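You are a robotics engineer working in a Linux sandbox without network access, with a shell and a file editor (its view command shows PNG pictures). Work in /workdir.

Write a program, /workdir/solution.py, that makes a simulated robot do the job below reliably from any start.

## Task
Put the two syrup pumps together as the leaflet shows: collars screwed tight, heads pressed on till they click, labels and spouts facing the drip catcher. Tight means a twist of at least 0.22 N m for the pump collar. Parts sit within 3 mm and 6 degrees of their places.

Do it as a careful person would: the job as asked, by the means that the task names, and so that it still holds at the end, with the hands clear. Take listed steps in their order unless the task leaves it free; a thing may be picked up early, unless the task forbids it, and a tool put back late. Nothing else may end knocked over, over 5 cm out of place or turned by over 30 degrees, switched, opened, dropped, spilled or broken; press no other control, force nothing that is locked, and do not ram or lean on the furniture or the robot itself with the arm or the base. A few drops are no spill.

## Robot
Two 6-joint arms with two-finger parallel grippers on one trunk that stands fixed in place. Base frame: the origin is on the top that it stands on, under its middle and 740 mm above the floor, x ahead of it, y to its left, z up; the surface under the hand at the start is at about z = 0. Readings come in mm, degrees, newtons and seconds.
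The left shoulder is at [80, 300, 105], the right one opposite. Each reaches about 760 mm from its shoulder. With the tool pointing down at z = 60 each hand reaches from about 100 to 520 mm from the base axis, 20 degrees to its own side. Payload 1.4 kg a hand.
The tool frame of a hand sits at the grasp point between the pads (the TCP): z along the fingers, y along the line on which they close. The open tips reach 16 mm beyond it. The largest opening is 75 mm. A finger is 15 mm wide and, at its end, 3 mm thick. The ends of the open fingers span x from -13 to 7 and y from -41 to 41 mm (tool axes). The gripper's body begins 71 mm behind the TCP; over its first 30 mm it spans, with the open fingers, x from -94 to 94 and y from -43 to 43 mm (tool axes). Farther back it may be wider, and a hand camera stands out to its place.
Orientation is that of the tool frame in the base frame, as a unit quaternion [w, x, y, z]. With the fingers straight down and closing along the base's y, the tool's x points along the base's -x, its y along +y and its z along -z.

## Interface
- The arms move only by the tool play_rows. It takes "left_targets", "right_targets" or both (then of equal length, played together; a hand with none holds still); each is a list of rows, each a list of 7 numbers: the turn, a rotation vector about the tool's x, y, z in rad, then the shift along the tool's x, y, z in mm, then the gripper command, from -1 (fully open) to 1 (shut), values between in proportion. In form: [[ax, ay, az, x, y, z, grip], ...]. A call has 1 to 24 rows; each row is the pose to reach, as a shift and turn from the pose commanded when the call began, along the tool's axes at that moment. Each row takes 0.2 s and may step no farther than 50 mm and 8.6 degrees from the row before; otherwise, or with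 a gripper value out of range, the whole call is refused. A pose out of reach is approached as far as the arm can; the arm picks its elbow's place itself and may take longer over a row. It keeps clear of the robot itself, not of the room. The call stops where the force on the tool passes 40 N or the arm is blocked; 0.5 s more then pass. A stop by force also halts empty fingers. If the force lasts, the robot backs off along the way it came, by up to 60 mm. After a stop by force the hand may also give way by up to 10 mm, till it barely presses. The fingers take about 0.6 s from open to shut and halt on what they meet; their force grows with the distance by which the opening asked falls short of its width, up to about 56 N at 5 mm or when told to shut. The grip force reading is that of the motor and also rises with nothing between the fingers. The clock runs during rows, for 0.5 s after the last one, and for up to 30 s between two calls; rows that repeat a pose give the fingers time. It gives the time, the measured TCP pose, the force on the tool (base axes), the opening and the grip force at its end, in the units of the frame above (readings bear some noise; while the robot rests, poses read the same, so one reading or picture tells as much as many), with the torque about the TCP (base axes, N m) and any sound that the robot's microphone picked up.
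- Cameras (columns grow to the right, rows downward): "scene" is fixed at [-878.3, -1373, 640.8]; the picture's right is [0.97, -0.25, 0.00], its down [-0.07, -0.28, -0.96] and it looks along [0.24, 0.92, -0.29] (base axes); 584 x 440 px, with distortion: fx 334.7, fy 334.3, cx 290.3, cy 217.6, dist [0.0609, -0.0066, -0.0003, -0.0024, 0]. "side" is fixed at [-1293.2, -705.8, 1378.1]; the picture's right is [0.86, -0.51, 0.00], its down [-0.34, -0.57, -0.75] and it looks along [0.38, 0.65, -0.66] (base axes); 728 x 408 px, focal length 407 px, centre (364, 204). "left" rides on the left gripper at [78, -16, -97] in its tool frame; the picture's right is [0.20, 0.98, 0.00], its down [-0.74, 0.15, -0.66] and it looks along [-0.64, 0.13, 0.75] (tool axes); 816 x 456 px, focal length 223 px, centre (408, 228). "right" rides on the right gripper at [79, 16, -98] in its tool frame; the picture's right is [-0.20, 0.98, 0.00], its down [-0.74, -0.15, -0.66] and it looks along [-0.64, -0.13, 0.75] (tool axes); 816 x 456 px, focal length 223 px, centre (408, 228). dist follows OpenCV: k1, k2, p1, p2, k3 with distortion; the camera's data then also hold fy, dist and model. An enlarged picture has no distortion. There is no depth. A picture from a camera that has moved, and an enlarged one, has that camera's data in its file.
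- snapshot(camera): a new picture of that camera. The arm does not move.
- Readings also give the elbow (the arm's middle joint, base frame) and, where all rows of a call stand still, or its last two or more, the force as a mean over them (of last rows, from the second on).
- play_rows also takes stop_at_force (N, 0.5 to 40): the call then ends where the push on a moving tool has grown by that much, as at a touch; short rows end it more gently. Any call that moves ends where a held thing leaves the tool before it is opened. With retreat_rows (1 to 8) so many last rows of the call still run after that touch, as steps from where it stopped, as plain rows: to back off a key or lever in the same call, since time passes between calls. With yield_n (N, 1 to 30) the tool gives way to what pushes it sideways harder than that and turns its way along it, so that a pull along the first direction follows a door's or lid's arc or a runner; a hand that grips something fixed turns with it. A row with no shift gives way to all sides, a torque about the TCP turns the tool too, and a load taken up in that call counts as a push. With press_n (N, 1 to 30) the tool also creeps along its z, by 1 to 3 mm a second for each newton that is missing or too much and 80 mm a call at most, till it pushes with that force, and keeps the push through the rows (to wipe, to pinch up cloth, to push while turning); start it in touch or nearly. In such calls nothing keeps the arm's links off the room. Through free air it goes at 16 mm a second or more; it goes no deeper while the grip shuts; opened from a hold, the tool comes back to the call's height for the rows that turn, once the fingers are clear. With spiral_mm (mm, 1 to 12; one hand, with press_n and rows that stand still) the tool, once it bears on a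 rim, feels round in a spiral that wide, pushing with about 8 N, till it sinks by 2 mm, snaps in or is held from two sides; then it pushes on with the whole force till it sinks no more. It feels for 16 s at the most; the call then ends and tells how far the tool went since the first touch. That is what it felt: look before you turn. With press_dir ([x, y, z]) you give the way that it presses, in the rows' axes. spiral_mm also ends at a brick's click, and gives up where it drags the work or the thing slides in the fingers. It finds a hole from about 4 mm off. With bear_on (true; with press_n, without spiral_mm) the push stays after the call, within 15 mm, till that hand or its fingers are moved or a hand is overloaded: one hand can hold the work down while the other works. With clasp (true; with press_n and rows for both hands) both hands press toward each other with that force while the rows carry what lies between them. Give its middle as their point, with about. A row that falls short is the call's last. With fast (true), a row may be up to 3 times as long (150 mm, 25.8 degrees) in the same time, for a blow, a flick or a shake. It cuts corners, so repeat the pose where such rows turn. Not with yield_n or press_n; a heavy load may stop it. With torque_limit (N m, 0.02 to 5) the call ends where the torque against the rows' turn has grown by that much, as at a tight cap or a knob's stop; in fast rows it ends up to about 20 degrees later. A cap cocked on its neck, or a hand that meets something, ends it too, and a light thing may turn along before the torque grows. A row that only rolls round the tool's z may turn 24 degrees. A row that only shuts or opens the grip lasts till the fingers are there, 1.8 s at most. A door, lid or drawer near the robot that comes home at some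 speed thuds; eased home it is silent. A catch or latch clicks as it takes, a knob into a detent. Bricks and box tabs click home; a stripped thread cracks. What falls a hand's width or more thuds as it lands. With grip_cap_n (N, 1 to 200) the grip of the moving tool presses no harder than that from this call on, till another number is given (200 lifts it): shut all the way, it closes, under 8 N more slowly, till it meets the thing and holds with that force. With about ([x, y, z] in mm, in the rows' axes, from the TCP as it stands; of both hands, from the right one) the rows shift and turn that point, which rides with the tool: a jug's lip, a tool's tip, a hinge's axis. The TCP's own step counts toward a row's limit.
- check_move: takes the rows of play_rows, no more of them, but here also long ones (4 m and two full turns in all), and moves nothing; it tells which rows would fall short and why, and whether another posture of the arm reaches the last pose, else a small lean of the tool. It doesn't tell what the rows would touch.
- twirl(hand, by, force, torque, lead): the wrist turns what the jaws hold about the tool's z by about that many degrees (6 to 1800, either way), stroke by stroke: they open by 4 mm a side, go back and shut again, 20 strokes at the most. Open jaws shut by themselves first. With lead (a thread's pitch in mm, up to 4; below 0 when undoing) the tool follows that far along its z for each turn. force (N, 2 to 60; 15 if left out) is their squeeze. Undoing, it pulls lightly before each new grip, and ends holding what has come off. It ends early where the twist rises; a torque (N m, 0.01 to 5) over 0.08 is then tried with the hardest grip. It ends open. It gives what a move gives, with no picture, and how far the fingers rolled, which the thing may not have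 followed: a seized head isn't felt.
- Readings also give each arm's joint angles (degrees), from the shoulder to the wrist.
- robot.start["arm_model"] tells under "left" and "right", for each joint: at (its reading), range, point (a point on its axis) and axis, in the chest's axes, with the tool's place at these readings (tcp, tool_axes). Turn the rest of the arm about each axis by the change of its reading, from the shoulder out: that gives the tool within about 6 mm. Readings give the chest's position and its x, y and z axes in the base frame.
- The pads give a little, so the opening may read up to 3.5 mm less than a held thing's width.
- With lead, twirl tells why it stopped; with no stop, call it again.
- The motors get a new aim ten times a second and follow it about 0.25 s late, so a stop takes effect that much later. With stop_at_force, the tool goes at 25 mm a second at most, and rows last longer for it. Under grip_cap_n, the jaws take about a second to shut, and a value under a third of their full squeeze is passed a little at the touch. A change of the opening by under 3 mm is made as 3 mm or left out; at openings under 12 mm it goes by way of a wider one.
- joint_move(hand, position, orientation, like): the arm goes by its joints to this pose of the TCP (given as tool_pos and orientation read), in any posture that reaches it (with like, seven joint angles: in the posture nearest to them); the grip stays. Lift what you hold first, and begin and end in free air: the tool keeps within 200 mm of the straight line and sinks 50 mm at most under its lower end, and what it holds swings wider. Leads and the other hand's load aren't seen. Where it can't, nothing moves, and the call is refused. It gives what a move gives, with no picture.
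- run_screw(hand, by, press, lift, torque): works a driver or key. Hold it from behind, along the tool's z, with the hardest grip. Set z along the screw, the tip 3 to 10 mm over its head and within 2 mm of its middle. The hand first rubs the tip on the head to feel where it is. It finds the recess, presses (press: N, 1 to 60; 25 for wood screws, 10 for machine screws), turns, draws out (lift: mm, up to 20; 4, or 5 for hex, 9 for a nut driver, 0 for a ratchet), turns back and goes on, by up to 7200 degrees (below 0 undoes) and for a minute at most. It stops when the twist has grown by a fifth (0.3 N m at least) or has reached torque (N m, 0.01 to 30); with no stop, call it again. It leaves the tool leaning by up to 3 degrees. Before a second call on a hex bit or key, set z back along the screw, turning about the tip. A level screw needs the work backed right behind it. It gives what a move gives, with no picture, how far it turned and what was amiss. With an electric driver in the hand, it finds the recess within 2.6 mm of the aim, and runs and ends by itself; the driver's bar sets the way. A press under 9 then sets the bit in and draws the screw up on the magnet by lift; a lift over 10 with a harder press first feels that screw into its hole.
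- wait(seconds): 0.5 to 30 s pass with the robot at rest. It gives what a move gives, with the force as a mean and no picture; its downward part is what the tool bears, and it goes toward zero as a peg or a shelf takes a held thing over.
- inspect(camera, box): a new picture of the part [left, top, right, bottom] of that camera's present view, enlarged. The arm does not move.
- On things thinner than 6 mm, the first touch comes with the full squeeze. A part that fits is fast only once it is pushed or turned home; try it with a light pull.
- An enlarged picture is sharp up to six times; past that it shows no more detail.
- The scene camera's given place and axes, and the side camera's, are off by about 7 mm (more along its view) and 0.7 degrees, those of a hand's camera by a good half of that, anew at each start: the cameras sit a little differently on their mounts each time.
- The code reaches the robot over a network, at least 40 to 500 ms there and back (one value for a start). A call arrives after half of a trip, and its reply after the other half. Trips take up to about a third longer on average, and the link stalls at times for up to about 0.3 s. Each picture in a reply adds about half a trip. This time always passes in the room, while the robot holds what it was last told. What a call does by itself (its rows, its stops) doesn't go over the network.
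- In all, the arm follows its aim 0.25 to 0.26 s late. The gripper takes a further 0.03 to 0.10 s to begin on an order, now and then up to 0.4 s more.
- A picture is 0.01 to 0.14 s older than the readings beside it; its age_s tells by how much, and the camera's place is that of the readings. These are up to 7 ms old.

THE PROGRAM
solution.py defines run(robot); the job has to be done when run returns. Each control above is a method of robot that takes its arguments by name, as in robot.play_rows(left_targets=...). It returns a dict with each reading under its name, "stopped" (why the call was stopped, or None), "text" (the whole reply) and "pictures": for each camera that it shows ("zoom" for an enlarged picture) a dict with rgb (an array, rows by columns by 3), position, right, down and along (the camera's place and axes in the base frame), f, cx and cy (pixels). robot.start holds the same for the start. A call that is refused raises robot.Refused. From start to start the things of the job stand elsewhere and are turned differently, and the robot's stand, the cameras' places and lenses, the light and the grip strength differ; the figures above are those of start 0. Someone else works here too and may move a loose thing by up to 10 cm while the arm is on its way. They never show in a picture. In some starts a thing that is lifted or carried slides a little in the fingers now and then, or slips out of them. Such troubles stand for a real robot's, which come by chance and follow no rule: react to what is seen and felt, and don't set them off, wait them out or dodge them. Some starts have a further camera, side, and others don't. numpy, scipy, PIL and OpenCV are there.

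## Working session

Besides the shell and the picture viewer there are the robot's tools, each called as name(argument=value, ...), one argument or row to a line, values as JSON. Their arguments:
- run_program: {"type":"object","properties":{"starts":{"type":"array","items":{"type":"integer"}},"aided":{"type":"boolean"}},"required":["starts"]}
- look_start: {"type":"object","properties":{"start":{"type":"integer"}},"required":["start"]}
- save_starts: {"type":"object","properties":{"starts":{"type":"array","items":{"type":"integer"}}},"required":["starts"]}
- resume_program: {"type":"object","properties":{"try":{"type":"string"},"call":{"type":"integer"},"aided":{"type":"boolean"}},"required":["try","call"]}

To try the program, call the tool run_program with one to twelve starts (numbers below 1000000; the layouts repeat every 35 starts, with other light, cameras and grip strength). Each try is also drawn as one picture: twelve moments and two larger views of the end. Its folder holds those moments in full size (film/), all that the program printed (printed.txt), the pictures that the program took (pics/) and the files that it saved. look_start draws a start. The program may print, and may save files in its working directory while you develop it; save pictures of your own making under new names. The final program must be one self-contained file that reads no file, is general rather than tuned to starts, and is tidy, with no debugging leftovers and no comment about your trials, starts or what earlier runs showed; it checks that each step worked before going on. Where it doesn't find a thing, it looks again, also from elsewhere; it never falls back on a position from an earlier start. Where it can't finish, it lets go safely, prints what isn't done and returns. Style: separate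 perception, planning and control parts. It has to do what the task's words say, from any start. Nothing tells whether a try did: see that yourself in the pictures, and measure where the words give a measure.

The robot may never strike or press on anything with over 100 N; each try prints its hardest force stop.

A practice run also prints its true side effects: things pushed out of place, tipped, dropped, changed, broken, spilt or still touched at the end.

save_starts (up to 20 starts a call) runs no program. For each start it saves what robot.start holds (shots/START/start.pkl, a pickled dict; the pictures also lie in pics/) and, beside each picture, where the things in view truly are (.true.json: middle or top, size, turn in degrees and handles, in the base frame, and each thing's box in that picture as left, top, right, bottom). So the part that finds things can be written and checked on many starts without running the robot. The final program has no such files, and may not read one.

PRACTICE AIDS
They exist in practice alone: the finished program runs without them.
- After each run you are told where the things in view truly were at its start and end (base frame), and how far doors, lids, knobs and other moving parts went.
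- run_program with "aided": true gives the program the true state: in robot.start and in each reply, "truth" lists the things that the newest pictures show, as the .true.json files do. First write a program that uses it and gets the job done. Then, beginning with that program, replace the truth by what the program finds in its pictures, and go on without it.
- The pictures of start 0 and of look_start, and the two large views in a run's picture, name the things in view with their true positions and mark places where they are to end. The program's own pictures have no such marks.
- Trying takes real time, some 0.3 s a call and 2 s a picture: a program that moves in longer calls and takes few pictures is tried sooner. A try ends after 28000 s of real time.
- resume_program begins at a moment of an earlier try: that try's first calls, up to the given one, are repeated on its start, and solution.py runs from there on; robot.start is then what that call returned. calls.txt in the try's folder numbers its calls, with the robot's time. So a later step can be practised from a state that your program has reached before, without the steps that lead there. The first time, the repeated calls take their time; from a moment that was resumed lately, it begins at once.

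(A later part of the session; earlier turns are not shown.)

View /workdir/pics/a.png

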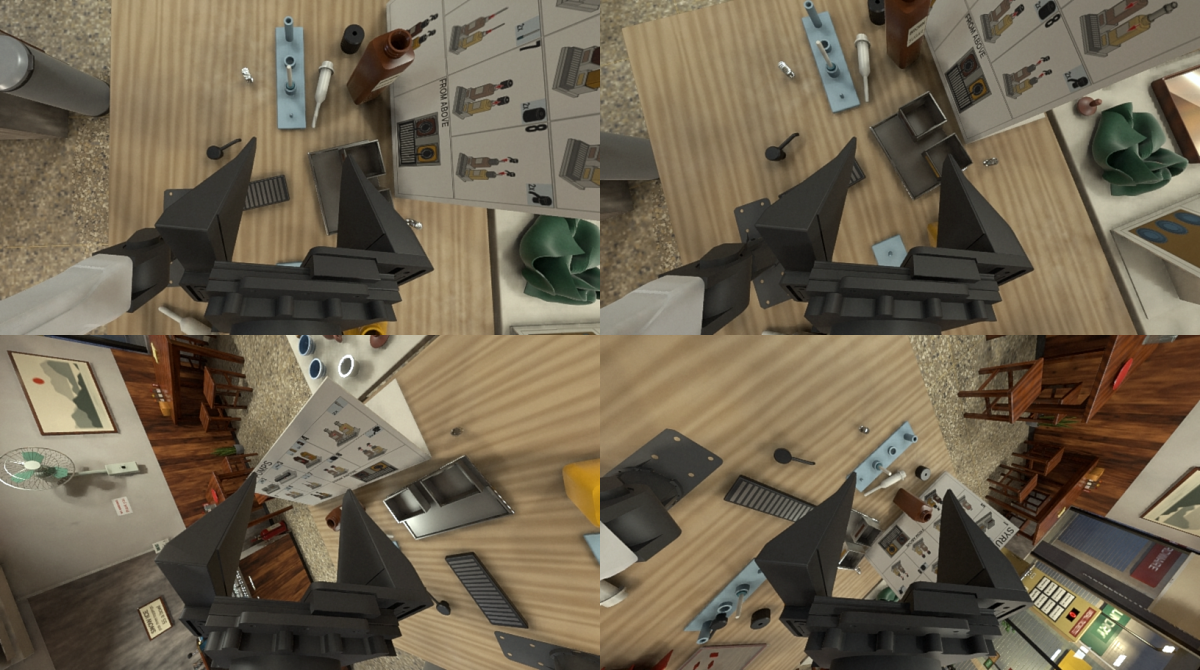

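```bash
cd /workdir && ls && ls src && wc -l src/*.py && cat src/f_scene.py
```

```text
arm1.py
ba0.py
ba1.py
bias.py
body1.py
body2.py
body3.py
body4.py
body5.py
br1.py
br2.py
build.sh
calls.py
coil0.py
coil1.py
contacts.py
dbg1.py
dbg2.py
dbg3.py
design.py
dev.py
devlog.py
dims.py
edge.py
edit.py
ev.sh
exp1.py
exp10.py
exp11.py
exp12.py
exp13.py
exp14.py
exp15.py
exp16.py
exp17.py
exp18.py
exp19.py
exp2.py
exp20.py
exp21.py
exp3.py
exp4.py
exp5.py
exp6.py
exp7.py
exp8.py
exp9.py
fit1.py
gr1.py
gr2.py
gr3.py
gr4.py
gr5.py
ho.py
ho2.py
kin0.py
kn1.py
lab.py
lb1.py
lb2.py
lg.sh
lo1.py
lo2.py
mkreplay.py
mock.py
mont.py
nt.sh
old
pics
pl.py
probe.py
probe2.py
refit.py
res.sh
riv.py
runs
sb.sh
shapefit.py
shots
show.py
sm.sh
solution.py
sp1.py
src
st1.py
st2.py
st3.py
st4.py
st5.py
st6.py
stale.py
start0
stats.py
summ.py
sv1.py
sv2.py
t.py
t1.py
t2.py
t3.py
tfind.py
tplan.py
tr.py
tw.py
unused.py
a_geometry.py
b_shapes.py
c_calibration.py
d_fitting.py
e_finding.py
f_scene.py
g_paths.py
h_grasps.py
k_arm.py
l_rig.py
m_skills.py
n_fitting.py
o_job.py
   203 src/a_geometry.py
   309 src/b_shapes.py
   236 src/c_calibration.py
   210 src/d_fitting.py
   203 src/e_finding.py
   283 src/f_scene.py
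   187 src/g_paths.py
   407 src/h_grasps.py
   207 src/k_arm.py
   231 src/l_rig.py
   208 src/m_skills.py
   139 src/n_fitting.py
   302 src/o_job.py
  3125 total
# ======================================================================================
# Perception: the things on the table
# ======================================================================================

JARS = ("brown jar", "honey jar")
LEAST_SHARE = 0.68
BORDERS = np.array([[80, 150], [80, -150]])


@dataclass(eq=False)
class Thing(Body):
    """A body of a known kind.

    fitted: it has reached its place in the assembly. label_known: its frame has the label on the -y side.
    unproven: it was found in a search for things lying any way up, and no close-up has shown it since.
    refound: it was lost and has been found again since it was last held.
    """
    kind: str
    fitted: bool = False
    label_known: bool = False
    unproven: bool = False
    refound: bool = False

    @property
    def is_tumbled(self):
        return abs(lean_of(self.pose) - LOOKS[self.kind].tilts[0]) > 10

    @property
    def is_standing_jar(self):
        return self.kind in JARS and not self.is_tumbled


def heading_axes(frame):
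    """Axes whose z is vertical and whose x is the level direction across the frame's z."""
    across = np.cross(UP, frame[:3, 2]) if 20 < lean_of(frame) < 160 else frame[:3, 0] * (1, 1, 0)
    return np.column_stack([unit(across), np.cross(UP, unit(across)), UP])


def loose_freedom(thing, spread, height, lean):
    """Likely motions of a thing that rests near its pose: spread and height in mm, lean in degrees."""
    lying, is_round = 20 < lean_of(thing.pose) < 160, LOOKS[thing.kind].period == 0
    spin = 0.0 if is_round and not lying else min(np.degrees(1.3 * spread / thing.shape.radius), 10)
    return freedom([lean, 0.0 if is_round and lying else lean, spin], [spread, spread, height], heading_axes(thing.pose))


def held_freedom(tool, looseness):
    """Likely motions of a thing between the pads: mainly those that leave it flat against them."""
    return freedom([looseness ** 0.6, 2.5 * looseness, looseness ** 0.6],
                   [1.2 * looseness, 0.6 * looseness ** 0.3, 1.2 * looseness], tool[:3, :3])


def likeliest(thing, fits, view, occluders, lean):
    """The fit to believe, of a first one and some bolder ones. A spring's turns and the catcher's bars count, if they show."""
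    favour, facing = 0.03, unit(view.eye - thing.middle) @ thing.pose[:3, 2]
    if thing.kind == "spring" and abs(facing) < 0.8:
        fits, favour = [fit_coil(fit, view, lean) for fit in fits], 0.01
    if thing.kind == "catcher" and facing > 0.25:
        fits = [fit_grille(fit, view, occluders, lean) for fit in fits]
    return max(fits, key=lambda fit: (fit.shown, fit.support + favour * (fit is fits[0])))


def overlap(first, second):
    """How deep the first body reaches into the second, taken without its hollows."""
    if norm(first.middle - second.middle) > first.shape.radius + second.shape.radius:
        return 0.0
    points = apply(inverse(second.pose), np.vstack([first.points, first.middle]))
    return -min(solid.distance(points).min() for solid in second.shape.solids)


def nearest_views(views, body, count):
    showing = [view for view in views if view.inside(*view.project(body.middle), border=-20)]
    return sorted(showing, key=lambda view: norm(view.eye - body.middle) / view.focal)[:count]


def label_votes(jar, views, occluders):
    """For each of a jar's four sides: how much of it the views show, and how much of that shows a label's edges.

    These are looked for a little higher and lower too, since a camera's place is never known exactly.
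    """
    spots = np.array([[[(x, LABEL[0, 1], edge + way * step + rise) for x in np.linspace(-15, 15, 8)
                        for edge, way in ((LABEL[0, 2], 1), (LABEL[2, 2], -1))]
                       for rise in (0, -5, 5, -10, 10)] for step in (5.0, -6.0)])
    votes = np.zeros((4, 2))
    for side, view in itertools.product(range(4), views):
        frame = jar.pose @ pose(turn(2, 90 * side))
        points = apply(frame, spots)
        pixels, depth = view.project(points)
        seen = in_sight(view, points[:, 0].reshape(-1, 3), [*view.robot, *occluders], 3.0).reshape(2, -1).all(0)
        facing = -frame[:3, 1] @ unit(view.eye - points.mean((0, 1, 2)))
        if facing > 0.15 and seen.sum() > 3:
            within, beside = ndimage.map_coordinates(smoothed(view, 1)[..., 2], pixels[:, :, seen].T[::-1], order=1).T + 6
            weight = seen.mean() * min(facing * view.focal / depth.mean() * 4, 1) ** 2
            votes[side] += weight * np.array([1, np.mean(within > 1.6 * beside, 1).max()])
    return votes


def bore_is_empty(barrel, view):
    """Whether the black floor of a barrel's bore shows in its full width from above; a spring hides its edge."""
    ticks = np.arange(-15, 15, 0.2)
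    floor = np.stack(np.meshgrid(ticks, ticks, [BORE_FLOOR]), -1)[:, :, 0]
    pixels = np.float32(view.project(apply(barrel.pose, floor))[0])
    bright = np.log(cv2.remap(smoothed(view, 2), pixels, None, cv2.INTER_LINEAR, borderValue=(255,) * 3).mean(-1) + 8)
    dark = ndimage.binary_opening(bright < np.percentile(bright, 2) + 0.3, iterations=6)
    width = 2 * 0.2 * cv2.minEnclosingCircle(np.float32(np.argwhere(dark)))[1] if dark.any() else 0.0
    note('floor width %.1f' % width)
    return width > 13.3


class Scene:
    """All that is known to be on the table.

    lost: things whose places aren't known any more. unsure: regions to keep out of till they are found.
    phantoms: things that wide views seemed to show, but close-ups didn't. vain_searches: how many
    searches in a row have left something missing; each one makes the next try more places.
    """

    def __init__(self):
        self.things, self.lost, self.unsure, self.phantoms = [], [], [], []
        self.clutter, self.extent, self.vain_searches = None, None, 0

    def of(self, *kinds):
        return [thing for thing in self.things if thing.kind in kinds]

    def others(self, *things):
        return [other for other in self.things if other not in things]

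    def obstacles(self, *without):
        return self.others(*without) + ROBOT_BASE + self.unsure + ([self.clutter] if self.clutter else [])

    def missing(self):
        return [kind for kind in ("stand", *HOLDS) if len(self.of(kind)) < LOOKS[kind].count]

    def way_in(self, frame):
        """The level way from a pose to the inner part of the region over which the parts are spread."""
        return np.append(np.clip(frame[:2, 3], *self.extent + BORDERS) - frame[:2, 3], 0.0)

    def move(self, thing, frame):
        """Gives a thing a new pose; what has been fitted to the stand goes along with it."""
        for part in self.things if thing.kind == "stand" else ():
            if part.fitted:
                part.pose = frame @ inverse(thing.pose) @ part.pose
        thing.pose = frame

    def forget(self, thing):
        if thing in self.things:
            self.things.remove(thing)
            self.lost.append(thing)

    def disbelieve(self, thing):
        self.phantoms.append(replace(thing))
        self.forget(thing)

    def _add(self, found):
        """Takes in a thing that was found, as one that had been lost if there is one of its kind."""
        for thing in [thing for thing in self.lost if thing.kind == found.kind][:1]:
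            self.lost.remove(thing)
            self.move(thing, found.pose)
            found, thing.label_known, thing.unproven, thing.refound = thing, False, found.unproven, True
        self.things.append(found)
        if self.clutter:
            local = Body(found.shape, inverse(self.clutter.pose) @ found.pose)
            self.clutter.shape = self.clutter.shape.without([local])

    def evidence(self, views, area=WORK_AREA):
        evidence = Evidence(views, self.of("leaflet", *JARS), area)
        for thing in self.things:
            evidence.explain(thing)
        return evidence

    def _guesses(self, kind, evidence, tilts):
        count = (4 + 3 * LOOKS[kind].count + 8 * LOOKS[kind].shiny) * min(1 + self.vain_searches, 4)
        guesses = [guess for tilt in tilts for guess in evidence.candidates(kind, tilt, count)]
        if kind == "plunger":
            sockets = [drainer.pose @ shift(DRAINER_SOCKET_X, 0, DRAINER_FLOOR) for drainer in self.of("drainer")]
            guesses = [(0.5, socket) for socket in sockets] + [
                guess for guess in guesses if all(norm((guess[1] - socket)[:2, 3]) > 20 for socket in sockets)]
        if kind == "catcher" and self.lost:
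            guesses += [(0.5, stand.pose @ place) for stand in self.of("stand") for place in (IN_TRAY, ON_RIM)]
        return [(score, Thing(SHAPES[kind], frame, kind)) for score, frame in sorted(guesses, key=lambda guess: -guess[0])]

    def _refined(self, guess, views, any_way_up):
        """The guess fitted to the views, and its support as a share of what is usual."""
        look, views = LOOKS[guess.kind], nearest_views(views, guess, 9)
        height, lean = {"barrel": (4, 5), "head": (5, 3)}.get(guess.kind, (2.5, 0.3))
        if any_way_up and guess.kind in HOLDS and guess.kind != "spring":
            height, lean = height + RANDOM.uniform(0, 6), lean + RANDOM.uniform(0, 9)
        for spread, needed in ((np.clip(guess.shape.radius / 10, 4, 12), 0.55), (3, 0)):
            fit = fit_pose(guess, loose_freedom(guess, spread, height, lean), views, self.things, most=100)
            guess, support = replace(guess, pose=fit.pose), fit.support / look.support * (fit.seen > 30)
            if support < needed:
                break
        letdowns = sum(other.kind == guess.kind and norm(other.middle - guess.middle) < 20 for other in self.phantoms)
        sunk = guess.kind in HOLDS and guess.points[:, 2].min() < -7
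        return replace(guess, unproven=any_way_up and guess.kind in HOLDS), support - 0.25 * letdowns - 0.5 * sunk

    def _has_room(self, thing, others):
        nested = ({"plunger", "drainer"}, {"catcher", "stand"})
        if any(thing.kind == other.kind == "leaflet" and norm(thing.middle - other.middle) < 0.9 * LEAFLET_WIDTH
               for other in others):
            return False
        return all(overlap(thing, other) < 4 and norm(thing.middle - other.middle) > 10 for other in others
                   if {thing.kind, other.kind} not in nested and not (thing.kind == "stand" and other.fitted))

    def _best_apart(self, found, count):
        """The best of the found things that leave room for each other and for the known ones."""
        chosen = []
        for _, support, thing in sorted(found, key=lambda entry: -entry[0]):
            if support > LEAST_SHARE and len(chosen) < count and self._has_room(thing, self.things + [c for _, c in chosen]):
                chosen.append((support, thing))
        return chosen

    def _search(self, kind, evidence, views, any_way_up):
        """Adds the things of a kind that are missing, as far as the views show them."""
        look, missing, found = LOOKS[kind], LOOKS[kind].count - len(self.of(kind)), []
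        guesses = self._guesses(kind, evidence, look.tilts if any_way_up else look.tilts[:1])
        for attempt, share in enumerate((0, 1 / 2, 1 / 4, 3 / 4, 0, 1 / 2)):
            for score, guess in guesses:
                spin = share * (720 if guess.is_tumbled and kind in JARS else look.period)
                jitter = RANDOM.normal(size=6) * (0, 0, 3, 2, 2, 0) * attempt + (0, 0, spin, 0, 0, 0)
                pivot = guess.pose[:3, 3] if kind == "head" else guess.middle
                thing, support = self._refined(replace(guess, pose=displaced(guess.pose, pivot, jitter)), views, any_way_up)
                found.append((support + 0.6 * score, support, thing))
            chosen = self._best_apart(found, missing)
            sure = [thing for support, thing in chosen if support > 1]
            if kind == "leaflet" or (len(sure) == missing and kind not in JARS):
                break
            guesses = guesses[:1] if sure and kind in JARS else [
                (score, guess) for score, guess in guesses if score > 0.5 * guesses[0][0]
                and all(norm(guess.middle - thing.middle) > thing.shape.radius for thing in sure)]
        for _, thing in chosen:
            note('found %s s%.2f lean %.0f at %s' % (kind, _, lean_of(thing.pose), thing.middle))
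            self._add(thing)
            evidence.explain(thing)

    def take_stock(self, kinds, views, area=WORK_AREA, any_way_up=False):
        """Searches the views for the things of some kinds that are missing."""
        evidence = self.evidence(views, area)
        for kind in kinds:
            if len(self.of(kind)) < LOOKS[kind].count:
                self._search(kind, evidence, views, any_way_up)

    def _is_gone(self, thing, views):
        fit = fit_pose(thing, loose_freedom(thing, 3, 2.5, 1.5), nearest_views(views, thing, 6), self.others(thing), most=100)
        return fit.seen > 50 and fit.support < 0.8 * LOOKS[thing.kind].support

    def update(self, views, area):
        """Brings what is known of an area up to date with new views."""
        doubted = [thing for thing in self.of(*list(LOOKS)[1:]) if not thing.fitted
                   and (np.clip(thing.middle[:2], *area) == thing.middle[:2]).all() and self._is_gone(thing, views)]
        for thing in doubted:
            self.forget(thing)
        note('doubted %s' % [thing.kind for thing in doubted])
        self.take_stock(list(LOOKS)[1:], views, area, any_way_up=True)
        for thing in doubted:
            if thing in self.lost and self._has_room(thing, self.things):
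                self.lost.remove(thing)
                self.things.append(thing)
        for jar in self.of(*JARS):
            self.face_label(jar, views)
        self.unsure = []

    def face_label(self, jar, views):
        """Turns a jar's frame so that the label is on its -y side; tells whether that side is known."""
        if not jar.label_known:
            seen, labelled = label_votes(jar, views, self.others(jar)).T
            scores = np.minimum(seen, 1.5) * (labelled / (seen + 1e-6) - 0.45)
            second, first = np.argsort(scores)[-2:]
            note('label %s %s %s' % (jar.kind, seen, labelled))
            if scores[first] - scores[second] > 0.3:
                jar.pose, jar.label_known = jar.pose @ pose(turn(2, 90 * first)), True
        return jar.label_known

    def table_level(self, views):
        """How high some views place the feet of the known things."""
        fits = [fit_pose(thing, loose_freedom(thing, 3, 3, 0.3), nearest_views(views, thing, 6), self.others(thing))
                for thing in self.of(*JARS, "drainer", "stand", "catcher")]
        return np.median([0.0] + [fit.pose[2, 3] for fit in fits if fit.support > 0.35 and fit.seen > 100])

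    def map_the_rest(self, views):
        """Notes what else lies about, and how far the parts are spread over the table."""
        self.clutter = self.evidence(views).clutter()
        places = np.array([thing.middle[:2] for thing in self.things if thing.kind in HOLDS] + [[150, 0], [400, 0]])
        self.extent = np.array([[120, places[:, 1].min()], [min(places[:, 0].max(), 520), places[:, 1].max()]])
```

```bash
cd /workdir && cat sv1.py sv2.py st1.py build.sh sm.sh
```

```text
from st1 import *
runs=sorted({r.split('_start')[1]:r for r in sorted(os.path.basename(os.path.dirname(p)) for p in glob.glob('runs/0[34]*/state_0.pkl'))}.values())
for run in runs[::-1][int(sys.argv[1])::2]:
    V,st=survey(run);S=Scene();t0=time.time()
    S.take_stock(['leaflet'],V)
    print(run,[(t.middle[:2].round(),round(yaw_of(t.pose))) for t in S.things],'%.0fs'%(time.time()-t0),flush=True)
from st1 import *
for run in sys.argv[1:]:
    V,st=survey(run);S=Scene();E=S.evidence(V)
    for k,(score,T) in enumerate(E.candidates('leaflet',0,20)):
        g=Thing(SHAPES['leaflet'],T,'leaflet');t,s=S._refined(g,V,False);print(k,'%.2f'%score,g.pose[:2,3].round(),'%.0f'%yaw_of(g.pose),'->',t.pose[:2,3].round(),'%.0f s%.2f'%(yaw_of(t.pose),s))
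X=np.array([600,580,60.]);c=sorted([v for v in V if v.inside(*v.project(X))],key=lambda v:norm(v.eye-X))[:4]
sheet([bgr(v,1.1) for v in c],2,600)
exec(open('dev.py').read())
def note(*a,**k): pass
def survey(run):
    L=pickle.load(open(f'runs/{run}/log.pkl','rb'));st=pickle.load(open(f'runs/{run}/state_0.pkl','rb'));M={h:ArmModel(h,v) for h,v in st['models'].items()};V=[]
    for n,name,kw,d in L:
        if 'left_orientation' in d: last=d
        if name=='snapshot' and n<=st['n']:
            h=kw['camera'];p=d['pictures'][h];T=pose(Rotation.from_matrix(np.c_[p['right'],p['down'],p['along']]).as_matrix(),p['position']);q=joint_angles(h,T@inverse(CAMERA_MOUNT[h]))
            v=View(h,cv2.imread(f'runs/{run}/im{n:04d}{h}.png')[...,::-1].copy(),p['f'],np.array([p['cx'],p['cy']])-.5,q,0,75,M[h].camera(q,0),M[h].mount());v.n=n;V.append(v)
            o=OTHER[h];To=pose(unquat(last[o+'_orientation']),last[o+'_tool_pos']);qo=joint_angles(o,To)
            v.robot=ROBOT_BASE+link_bodies(h,q)+arm_bodies(o,qo,M[o].tool(qo),75)
    return V,st
if __name__=='__main__':
  for run in sys.argv[1:]:
    V,st=survey(run);s1=pickle.load(open(f'runs/{run}/state_1.pkl','rb'));true=[p for k,p,f in s1['things'] if k=='stand'][0]
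    S=Scene();S.things=[Thing(SHAPES[k],p,k) for k,p,f in st['things'] if k in('leaflet',*JARS,'drainer')]
    E=S.evidence(V);print('true',true[:3,3],yaw_of(true))
    for score,g in S._guesses('stand',E,(0,)):
        t,s=S._refined(g,V,False);print('%.2f'%score,g.pose[:3,3],'%.0f'%yaw_of(g.pose),'->',t.pose[:3,3],'%.0f s%.2f'%(yaw_of(t.pose),s))
    t,s=S._refined(Thing(SHAPES['stand'],true,'stand'),V,False);print('from true',s)
    ims=[cv2.resize(np.uint8(np.clip(E.shares[c,l],0,1)*255)[60:220,170:330],None,fx=2,fy=2,interpolation=0) for c in (GREY,TABLE) for l in (0,2,4)]
    grid([cv2.cvtColor(i,8) for i in ims]+[overlay(v,t,size=320) for v in nearest_views(V,t,6)],3)
#!/bin/bash
# usage: build.sh [extra dev files]; without any, the note(...) lines are stripped
cd /workdir; python3 - "$@" <<'P'
import glob,sys,re
s='\n\n'.join(open(f).read() for f in sorted(glob.glob('src/[a-z]_*.py')))
if not sys.argv[1:]: s=re.sub(r'^ *note\(.*\n','',s,flags=re.M)
for f in sys.argv[1:]: s+='\n'+open(f).read()
open('solution.py','w').write(s);compile(s,'solution.py','exec')
P
#!/bin/bash
# sm.sh runid : short event summary
for d in runs/$1_start*; do echo "== ${d##*start}: $(grep -h "SETBACK\|missing \['\|thud\| push [a-z]\|blocked\|phantom" $d/notes.txt | grep '^[0-9]' | sed 's/Traceback.*//; s/[~^].*//; s/ t[0-9]* / /; s/SETBACK //; s/  */ /g' | cut -c1-60 | tr '\n' ';')"; done
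```

```bash
cd /workdir && cat src/e_finding.py
```

```text
# ======================================================================================
# Perception: finding things by their colours
# ======================================================================================

TABLE, GREY, WHITE, DARK, BLUE, BROWN, YELLOW, SPECKLED = range(8)
LEVELS = np.array([4.0, 9.0, 15.0, 22.0, 30.0, 42.0, 56.0, 72.0, 95.0, 120.0])
CELL = 3.0
WORK_AREA = np.array([[-39.0, -780.0], [720.0, 840.0]])


@dataclass(frozen=True)
class Look:
    """How many things of a kind there are, and how they show.

    period: the turn after which one looks alike (0 if it is round). support: the share of its
    edges that pictures usually show. tilts: how it can rest, the usual way first. shiny: it mirrors the
    room, so its own colour shows only weakly.
    """
    count: int
    colour: int
    period: float
    support: float
    tilts: tuple = (0,)
    shiny: bool = False


LOOKS = {
    "leaflet": Look(2, WHITE, 360, 0.4),
    "brown jar": Look(1, BROWN, 90, 0.36, (0, 90)),
    "honey jar": Look(1, YELLOW, 90, 0.36, (0, 90)),
    "drainer": Look(2, BLUE, 360, 0.48),
    "stand": Look(1, GREY, 360, 0.5, shiny=True),
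    "catcher": Look(1, GREY, 180, 0.66),
    "barrel": Look(2, WHITE, 0, 0.6, (85,)),
    "plunger": Look(2, WHITE, 0, 0.55, (0, 94)),
    "collar": Look(2, DARK, 0, 0.62, (0, 180, 90)),
    "head": Look(2, GREY, 360, 0.62, (0, 180, 92, -92)),
    "spring": Look(2, SPECKLED, 0, 0.42, (0, 90)),
}


def resting(kind, tilt=0.0, x=0.0, y=0.0, yaw=0.0):
    """The pose of a thing that lies on the table with its middle over (x, y)."""
    shape = SHAPES[kind]
    rotation = turn(2, yaw) @ turn(1 if kind == "head" else 0, tilt)
    middle = rotation @ shape.middle
    return pose(rotation, (x - middle[0], y - middle[1], -(shape.surface @ rotation[2]).min()))


def ramp(values, low, high):
    return np.clip((values - low) / (high - low), 0, 1)


def tones(view):
    """Brightness, redness and yellowness of each pixel, on logarithmic scales."""
    red, green, blue = np.moveaxis(np.log(smoothed(view, 1) + 4), -1, 0)
    return np.stack([(red + green + blue) / 3, red - green, green - blue], -1)


def robot_mask(view):
    if "robot" not in view.cache:
        view.cache["robot"] = covered(view, [*view.own_hand(), *view.robot], 3)
    return view.cache["robot"]


def table_tone(view):
    """The typical tone of the table in a view."""
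    pixels, depth = view.project(np.mgrid[0:440:8, -430:430:8, 0:1].reshape(3, -1).T.astype(float))
    column, row = np.round(pixels[view.inside(pixels, depth)]).astype(int).T
    free = ~robot_mask(view)[row, column]
    samples = tones(view)[row[free], column[free]] if free.sum() > 50 else tones(view)[::4, ::4].reshape(-1, 3)
    warm = samples[(np.abs(samples[:, 1] - 0.23) < 0.14) & (np.abs(samples[:, 2] - 0.37) < 0.14)]
    return np.median(warm if len(warm) > len(samples) / 5 else samples, 0)


def colour_shares(view):
    """How far each pixel has each of the colours, judged against the table's tone."""
    bright, red, yellow = np.moveaxis(tones(view) - table_tone(view), -1, 0)
    detail = np.abs(bright - cv2.GaussianBlur(bright, (0, 0), 4.0))
    blue = ramp(-red, 0.19, 0.25)
    grey = ramp(-0.55 * red - 0.83 * yellow, 0.05, 0.15) * (1 - blue)
    return np.stack([1 - ramp(np.hypot(red, yellow), 0.06, 0.14), grey, grey * ramp(bright, -0.5, 0.1),
                     grey * ramp(-bright, -0.45, 0.1), blue,
                     ramp(red, 0.12, 0.25) * ramp(-red, -0.9, -0.7) * ramp(-yellow, -0.9, -0.65),
                     ramp(yellow, 0.5, 0.8) * ramp(-red, -0.6, -0.4),
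                     ramp(cv2.GaussianBlur(detail, (0, 0), 1.2), 0.04, 0.14) * ramp(-yellow, -0.25, -0.1) * (1 - blue)],
                    -1).astype(np.float32)


class Evidence:
    """The colours that several views agree on, at each cell and level over a part of the table."""

    def __init__(self, views, hidden=(), area=WORK_AREA):
        self.corner, self.size = area[0], ((area[1] - area[0]) / CELL).astype(int)
        self.cells = cells = np.moveaxis(np.indices(self.size), 0, -1) * CELL + self.corner
        self.taken = np.zeros(self.size, np.uint8)
        sums = np.zeros((len(LEVELS), *self.size, 9), np.float32)
        for view in views:
            free = np.float32(~(robot_mask(view) | covered(view, hidden, 2)))[..., None]
            shares = np.concatenate([colour_shares(view) * free, free], -1)
            slant = np.hypot(norm(cells - view.eye[:2]), view.eye[2])
            ahead = (cells - view.eye[:2]) @ view.camera[:2, 2] + (40 - view.eye[2]) * view.camera[2, 2] > 60
            weight = np.float32(ahead * np.minimum(1, 400 / slant) ** 3 * np.minimum(1, view.eye[2] / slant / 0.6))
            lens = np.array([[view.focal, 0, view.centre[0]], [0, view.focal, view.centre[1]], [0, 0, 1]])
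            for level, total in zip(LEVELS, sums):
                plane = np.column_stack([(0, CELL, 0), (CELL, 0, 0), np.append(self.corner, level) - view.eye])
                total += weight[..., None] * cv2.warpPerspective(
                    shares, lens @ view.camera[:3, :3].T @ plane, tuple(map(int, self.size[::-1])),
                    flags=cv2.INTER_LINEAR | cv2.WARP_INVERSE_MAP)
        self.seen = sums[..., -1]
        self.shares = np.moveaxis(sums[..., :-1] / (self.seen[..., None] + 0.02), -1, 0)
        self.ground = self.shares[TABLE] + self.shares[BLUE]

    def explain(self, thing):
        """Takes a known thing out of the evidence; only a drainer may have other things on it."""
        footprint = np.zeros(self.size, np.uint8)
        for skin in thing.shape.skins:
            outline = np.round((apply(thing.pose, skin)[:, :2] - self.corner) / CELL).astype(np.int32)
            cv2.fillConvexPoly(footprint, cv2.convexHull(np.ascontiguousarray(outline[:, ::-1])), 1)
        self.taken |= footprint
        self.shares[BLUE if thing.kind == "drainer" else slice(GREY, None)] *= ~ndimage.binary_dilation(footprint)

    def _mean(self, volume, cells, offsets):
        """Mean of a volume over offsets (x, y in mm and a level's number) from each cell."""
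        where = np.clip(cells[:, None] + np.round(offsets[:, :2] / CELL).astype(int), 0, self.size - 1)
        return volume[offsets[:, 2].astype(int), where[..., 0], where[..., 1]].mean(1)

    def candidates(self, kind, tilt, count):
        """The best places, as (score, pose), where the kind's colour fills its form and stops around it."""
        look, radius = LOOKS[kind], SHAPES[kind].radius
        inner, outer = template(kind, tilt)
        volume = self.shares[look.colour] ** (1 if look.shiny else 2)
        surround = np.maximum(volume, 0.7 - self.ground)
        stride = max(int(radius / 45), 1)
        core = inner[np.argmin(norm(inner[:, :2]) + 0.01 * inner[:, 2])]
        likely = ndimage.maximum_filter(volume[int(core[2])], 2 * int(norm(core[:2]) / CELL) + 3) > 0.12
        cells = np.argwhere(likely[::stride, ::stride]) * stride
        period = 360 if tilt % 180 else look.period or 1
        found = []
        for yaw in np.arange(0, period, np.clip(500 / radius, 4, 15)):
            within, around = inner @ turn(2, yaw).T, outer @ turn(2, yaw).T
            best = cells[np.argsort(self._mean(surround, cells, around[::10]) - self._mean(volume, cells, within[::8]))[:1000]]
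            score = self._mean(volume, best, within) - self._mean(surround, best, around)
            found += [(score[k], *best[k] * CELL + self.corner, yaw) for k in np.argsort(-score)[:500]]
        found, chosen = np.array(sorted(found, reverse=True)).reshape(-1, 4), []
        while len(found) and len(chosen) < count and found[0, 0] > 0.08:
            score, x, y, yaw = found[0]
            chosen.append((score, resting(kind, tilt, x, y, yaw)))
            found = found[(norm(found[:, 1:3] - (x, y)) > 0.6 * radius) | (np.abs(wrap(found[:, 3] - yaw, period)) > 50)]
        return chosen

    def clutter(self):
        """A body that encloses all that is neither bare table nor explained."""
        unknown = ~ndimage.binary_dilation(self.taken, iterations=4) & (self.seen[0] > 0.05)
        filled = np.logical_and.accumulate(self.shares[TABLE, :7] < 0.25) & unknown
        filled = ndimage.binary_opening(filled, np.ones((1, 4, 4)))[:, ::2, ::2]
        heights = np.where(filled, LEVELS[:7, None, None] + 5, -1).max(0)
        return Body(Relief(heights, 2 * CELL), shift(*self.corner))


class Relief(Shape):
    """A shape given by its height over each cell of a grid."""

    def __init__(self, heights, step):
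        levels = np.arange(0, 96, step)
        self.heights, self.step = heights, step
        self.grid = np.float32((ndimage.distance_transform_edt(levels > heights[..., None]) - 0.5) * step)
        self.low, self.high = np.zeros(3), (np.array(self.grid.shape) - 1) * step
        self.middle, self.radius = self.high / 2, norm(self.high) / 2

    def without(self, bodies):
        """The relief cleared where bodies, posed in its frame, stand."""
        heights = self.heights.copy()
        for body in bodies:
            low, high = np.maximum(np.array(body.bounds)[:, :2] / self.step + [[-2], [3]], 0).astype(int)
            heights[low[0]:high[0], low[1]:high[1]] = -1
        return Relief(heights, self.step)


@lru_cache(maxsize=None)
def template(kind, tilt):
    """Offsets (x, y, level's number) that lie within a resting thing, and just around it."""
    shape, frame = SHAPES[kind], resting(kind, tilt)
    ticks = np.linspace(-1, 1, 121) * (shape.radius + 12)
    offsets = np.stack(np.meshgrid(ticks, ticks, np.arange(len(LEVELS)), indexing="ij"), -1).reshape(-1, 3)
    points = apply(inverse(frame), np.column_stack([offsets[:, :2], LEVELS[offsets[:, 2].astype(int)]]))
    distance = np.min([solid.distance(points) for solid in shape.solids], 0)
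    inside = distance < -0.5
    footprint = np.repeat(distance.reshape(-1, len(LEVELS)).min(1), len(LEVELS))
    around = (footprint > 4) & (footprint < 12) & np.isin(offsets[:, 2], np.unique(offsets[inside, 2])[:3])
    if kind == "leaflet":
        front = (points[:, 1] < -65) & (offsets[:, 2] == 0)
        inside, around = (distance < 1.5) & front, (footprint > 4) & (footprint < 25) & front
    if kind == "stand":
        inside = (footprint < 1.5) & (offsets[:, 2] < 3)
    if kind == "plunger":
        inside &= points[:, 2] > 28
        around = (distance > 3) & (distance < 8) & (points[:, 2] > 28)
    if kind == "head" and tilt == 0:
        spout_level = LEVELS[offsets[:, 2].astype(int)] == 22
        inside, around = inside & spout_level, (distance > 3) & (distance < 10) & spout_level
    pick = np.random.default_rng(0).choice
    return offsets[pick(np.flatnonzero(inside), 120)], offsets[pick(np.flatnonzero(around), 120)]
```

```bash
cd /workdir && cat src/o_job.py
```

```text
# ======================================================================================
# The job
# ======================================================================================

ATTEMPTS = 9
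FITTINGS = {
    "jar": Fitting(entry=40, release=0, rest=0, slack=5),
    "barrel": Fitting(entry=134, release=35, rest=16.3, slack=12, over=("jar",), guide=60),
    "spring": Fitting(entry=149, release=137, rest=81.3, slack=5, over=("jar", "barrel"), spare=10),
    "plunger": Fitting(entry=149, release=114.2, rest=114.2, slack=12, over=("jar", "barrel")),
    "collar": Fitting(entry=189, release=129, rest=129, slack=5, over=("jar", "barrel", "plunger"), guide=27),
    "head": Fitting(entry=189, release=185, rest=185, slack=3, over=("jar", "collar", "plunger"), clicks=True),
}


@dataclass
class Pump:
    """One pump: its jar's kind, that jar's socket on the stand, and the parts fitted so far with their heights."""
    jar: str
    socket: np.ndarray
    parts: dict = field(default_factory=dict)
    heights: dict = field(default_factory=dict)
    clicked: bool = False

    def kind(self, role):
        return self.jar if role == "jar" else role

    def add(self, role, thing, seat, height):
        thing.pose, thing.fitted = seat @ shift(z=height), True
        self.parts[role], self.heights[role] = thing, height

    def remove(self, role):
        self.parts.pop(role).fitted = False


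class Job:
    """The steps of the leaflet. Each one can be taken up again after a setback, and ends with a check."""

    def __init__(self, robot):
        self.rig = Rig(robot)
        self.scene, self.shunned, self.attempt = self.rig.scene, [], 0
        self.pumps = [Pump(jar, shift(x, SOCKET_Y, STAND_FLOOR)) for jar, x in zip(JARS, (-SOCKET_X, SOCKET_X))]

    def steps(self):
        steps = [("look over the table", self.rig.survey), ("put the drip catcher in its tray", self.fit_catcher)]
        for role, pump in itertools.product(FITTINGS, self.pumps):
            steps.append((f"fit the {pump.kind(role)}" + f" of the {pump.jar}" * (role != "jar"), partial(self.fit, pump, role)))
            if role == "collar":
                steps.append((f"tighten the collar of the {pump.jar}", partial(self.tighten, pump)))
        steps += [(f"set the head of the {pump.jar} right", partial(self.set_head, pump)) for pump in self.pumps]
        return steps + [("take the hands clear", self.park)]

    def run(self):
        steps = self.steps()
        while steps and self.persist(steps[0][1]):
            steps.pop(0)
        if steps:
            self.persist(self.park)
            print("Not done: " + "; ".join(name for name, _ in steps) + ".")
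        else:
            print("Both pumps are assembled.")

    def persist(self, step):
        """Tries a step till it works, and sets things in order after each setback; tells whether it worked."""
        self.shunned, mislaid = [], []
        for attempt in range(ATTEMPTS):
            self.attempt = attempt
            try:
                if attempt:
                    self.free_hands()
                if attempt == ATTEMPTS - 3:
                    self.rig.search_everywhere(2)
                while mislaid:
                    self.rig.search_around(mislaid.pop())
                step()
                return True
            except Setback as setback:
                print(f"Setback: {setback}.")
                note('SETBACK %s' % setback + _tb.format_exc()[-700:])
                if isinstance(setback, Mislaid):
                    mislaid.append(setback.thing)
        return False

    def free_hands(self):
        for arm in sorted(self.rig.arms.values(), key=lambda arm: arm.held is not None):
            if arm.held and not arm.held.fitted:
                put_aside(self.rig, self.rig.free_arm(arm.hand))
            elif arm.grip > 0:
                release(arm)
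            self.rig.withdraw(arm)

    def park(self):
        self.free_hands()
        for arm in self.rig.arms.values():
            self.rig.park(arm)

    def loose(self, kind):
        """The things of a kind that aren't fitted yet; the table is searched again if none is known."""
        for searched in range(2):
            things = [thing for thing in self.scene.of(kind) if not thing.fitted]
            if things:
                return things
            if not searched:
                self.rig.search_everywhere(4)
        raise Setback(f"no {kind} can be found")

    @property
    def stand(self):
        return self.loose("stand")[0]

    def fit_catcher(self):
        """Lays the catcher on the tray's rim, where the fingers have room, and pushes it till it drops in."""
        stand, catcher = self.stand, self.loose("catcher")[0]
        for _ in range(5):
            local = inverse(stand.pose @ IN_TRAY) @ catcher.pose
            (x, y, z), askew = local[:3, 3], abs(wrap(yaw_of(local), 180))
            note('catcher at %.1f %.1f %.1f yaw %.1f' % (x, y, z, yaw_of(local)))
            if abs(x) < 3 and abs(y) < 4 and z < 2.3 and askew < 3:
                catcher.fitted = True
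                return
            if abs(x) > 65 or not -30 < y < 6 or askew > 12 or lean_of(local) > 25:
                self.lay_catcher(stand, catcher)
            else:
                self.push_catcher(stand, catcher, x, y, z)
                self.find_catcher(stand, catcher)
        raise Setback("the catcher doesn't drop into its tray")

    def push_catcher(self, stand, catcher, x, y, z):
        """Moves the catcher toward its place, from which it is x, y, z off: by its front if there is room, else by its top."""
        on_top = IN_TRAY @ shift(x, y - 5, z + BAR_TOP + 3)
        in_front = shift(x, TRAY_Y + y + catcher.shape.low[1] - SHOVE_GAP, TRAY_RIM + 3)
        if abs(x) > 2.5 and y > -5:
            return shove(self.rig, catcher, stand, on_top @ pose(turn(2, 90 * np.sign(x))), abs(x), press=4.0)
        try:
            shove(self.rig, catcher, stand, in_front, abs(y) + SHOVE_GAP - 5)
        except Unreachable:
            shove(self.rig, catcher, stand, on_top, abs(y), press=4.0)

    def find_catcher(self, stand, catcher):
        """Measures the catcher, in the tray or still on its rim, from far enough in front for both its ends to show."""
        guesses, best = (IN_TRAY, inverse(stand.pose) @ catcher.pose), Fit(catcher.pose, 0.0, 0)
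        for azimuth in (-90, -45, -135):
            arm = self.rig.look_at(apply(stand.pose, (0, TRAY_Y, 35)), self.scene.others(stand, catcher), distance=240.0,
                                   facing=stand.pose[:3, :3] @ turn(2, azimuth)[:, 0], elevations=(45, 80))
            if arm:
                find_stand(self.rig, arm, stand)
            for guess in guesses if arm else ():
                catcher.pose = stand.pose @ guess
                best = max(best, self.rig.measure(arm, catcher, 4.0, 2.0, 2.5), key=lambda fit: (fit.shown, fit.support))
            catcher.pose = best.pose
            if best.shown and best.support > GRILLE_SUPPORT:
                return
        if not best.shown:
            raise Mislaid(catcher, "the catcher isn't in its tray")

    def lay_catcher(self, stand, catcher):
        arm, goal = bring(self.rig, catcher, Place(plumb(stand.pose @ ON_RIM), final=True, spare=9), self.shunned)
        on_rim = inverse(plumb(stand.pose)) @ goal
        for gap in (20, 10):
            self.rig.measure_held(arm)
            find_stand(self.rig, arm, stand)
            goal = plumb(stand.pose) @ on_rim
            arm.settle(moved(goal, UP * gap) @ inverse(arm.load))
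        arm.lower(moved(goal, UP * -3) @ inverse(arm.load), 1.5, steered=5)
        release(arm, 9)
        catcher.pose = goal
        self.rig.withdraw(arm)

    def seat(self, pump):
        """The frame at the foot of a pump, as far as it is known."""
        socket = self.stand.pose @ pump.socket
        return upright(*(pump.parts["jar"].pose if pump.parts else socket)[:3, 3], yaw_of(socket))

    def locate(self, pump, roles, arm):
        """The frame at the foot of a pump, with its axis through the top of the last of some parts as an arm sees it."""
        if not roles:
            find_stand(self.rig, arm, self.stand)
        seat, spread, fits = self.seat(pump), 2.0, []
        for role in roles:
            part, height = pump.parts[role], pump.heights[role]
            part.pose = upright(*seat[:2, 3], seat[2, 3] + height, yaw_of(part.pose))
            fits.append(self.rig.measure(arm, part, spread, 2.0, 0.7))
            if fits[-1].shown:
                top = apply(part.pose, UP * part.shape.high[2])
                seat, spread = upright(*top - UP * (part.shape.high[2] + height), yaw_of(seat)), 0.7
        if any(fit.telling for fit in fits) and not any(fit.clear for fit in fits):
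            raise Mislaid(self.stand, f"the {pump.jar} isn't where it was")
        return seat

    def fit(self, pump, role):
        in_doubt = role in pump.parts
        if not in_doubt:
            self.place(pump, role)
        self.check(pump, role, in_doubt)

    def place(self, pump, role):
        """Fetches a part and puts it onto its seat. One that slips right over its seat may have fallen into it."""
        fitting, seat = FITTINGS[role], self.seat(pump)
        things = sorted(self.loose(pump.kind(role)), key=lambda thing: norm(thing.middle - seat[:3, 3]))
        thing = things[self.attempt // 3 % len(things)]
        arm, goal = bring(self.rig, thing, fitting.place(seat), self.shunned)
        try:
            seat = insert(self.rig, arm, goal, partial(self.locate, pump, fitting.over), fitting)
        except Mislaid as setback:
            if setback.thing is thing:
                pump.add(role, thing, seat, fitting.rest)
            raise
        pump.clicked = fitting.clicks
        release(arm, fitting.spare)
        pump.add(role, thing, seat, HEAD_HOME if pump.clicked else fitting.rest)
        self.rig.withdraw(arm)

    def check(self, pump, role, in_doubt):
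        """Makes sure that a part rests on its seat; one that doesn't counts as loose again."""
        thing, fitting, seat = pump.parts[role], FITTINGS[role], self.seat(pump)
        if role == "spring":
            return self.check_spring(pump, in_doubt)
        fit = self.rig.confirm(thing, 1.5, 3.0, 1.5)
        error = difference(thing.pose, seat @ shift(z=pump.heights[role]))
        note('rests %s %s' % (thing.kind, error))
        if not fit.shown and (in_doubt or fit.refuted):
            pump.remove(role)
            raise Mislaid(thing, f"the {thing.kind} isn't on its seat")
        if norm(error[3:5]) > 6 or error[5] > max(fitting.slack, 5) and role != "head":
            pump.remove(role)
            raise Setback(f"the {thing.kind} hasn't gone all the way in")
        if role == "jar":
            self.check_label(pump)

    def check_spring(self, pump, in_doubt):
        """Looks down the barrel's bore for the spring."""
        barrel, spring = pump.parts["barrel"], pump.parts["spring"]
        for _ in range(3):
            arm = self.rig.look_at(apply(self.seat(pump), UP * 152), [], distance=130.0, elevations=(84, 90))
            if arm:
                self.locate(pump, ("barrel",), arm)
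                in_doubt = bore_is_empty(barrel, self.rig.close_up(arm, barrel.points, 10.0))
            if not in_doubt:
                return
        pump.remove("spring")
        raise Mislaid(spring, "the spring isn't in its barrel")

    def check_label(self, pump):
        jar = pump.parts["jar"]
        jar.label_known = False
        self.rig.read_label(jar)
        if abs(wrap(yaw_of(jar.pose) - yaw_of(self.stand.pose))) > 45:
            pump.remove("jar")
            raise Setback(f"the label of the {jar.kind} doesn't face the catcher")

    def tighten(self, pump):
        collar, jar = pump.parts["collar"], pump.parts["jar"]
        screw(self.rig, collar, jar, self.shunned)
        self.rig.confirm(collar, 1.0, 3.0, 1.0)
        self.rig.confirm(jar, 1.5)
        pump.heights["collar"] = collar.pose[2, 3] - jar.pose[2, 3]
        note('tight at %.1f jar %.1f' % (pump.heights["collar"], wrap(yaw_of(jar.pose) - yaw_of(self.stand.pose))))
        if abs(wrap(yaw_of(jar.pose) - yaw_of(self.stand.pose))) > 3.5:
            self.follow_stand(pump)
        if pump.heights["collar"] > COLLAR_TIGHT + 2:
            raise Setback("the collar binds before the end of its thread")

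    def follow_stand(self, pump):
        """Measures the stand anew from the front, after it has turned along with a pump's jar."""
        stand, measured = self.stand, [(part, part.pose) for part in pump.parts.values()]
        self.scene.move(stand, plumb(pump.parts["jar"].pose) @ inverse(pump.socket))
        arm = self.rig.look_at(apply(stand.pose, (0, TRAY_Y, 40)), self.scene.of("leaflet"),
                               facing=-stand.pose[:3, 1], distance=200.0)
        if arm:
            self.rig.measure(arm, stand)
        for part, frame in measured:
            part.pose = frame

    def set_head(self, pump):
        """Sees to it that a head has clicked and that its spout points at the catcher."""
        head = pump.parts["head"]
        for _ in range(7):
            if not self.rig.find_spout(head):
                raise Mislaid(head, "the head isn't where it was")
            seat = upright(*head.pose[:2, 3], self.seat(pump)[2, 3], yaw_of(self.stand.pose))
            askew = wrap(yaw_of(head.pose) - yaw_of(seat))
            note('head %s' % difference(head.pose, seat))
            if pump.clicked and abs(askew) < 3:
                return
            yaw = yaw_of(head.pose) - np.clip(askew, -45, 45)
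            move = Planner(self.scene, self.rig.models, head).nudge(upright(*head.pose[:3, 3], yaw), self.shunned)
            if move is None:
                raise Setback("there is no room to take hold of the head")
            self.shunned.append(move)
            arm = take(self.rig, head, move)
            self.rig.measure_held(arm)
            arm.settle(upright(*head.pose[:3, 3], yaw) @ inverse(arm.load), 0.6)
            if not pump.clicked:
                arm.clicked = False
                pump.clicked = press_home(arm, seat)
            release(arm)
            self.rig.withdraw(arm)
        raise Setback("the head doesn't click and face the catcher")


def run(robot):
    Job(robot).run()
```

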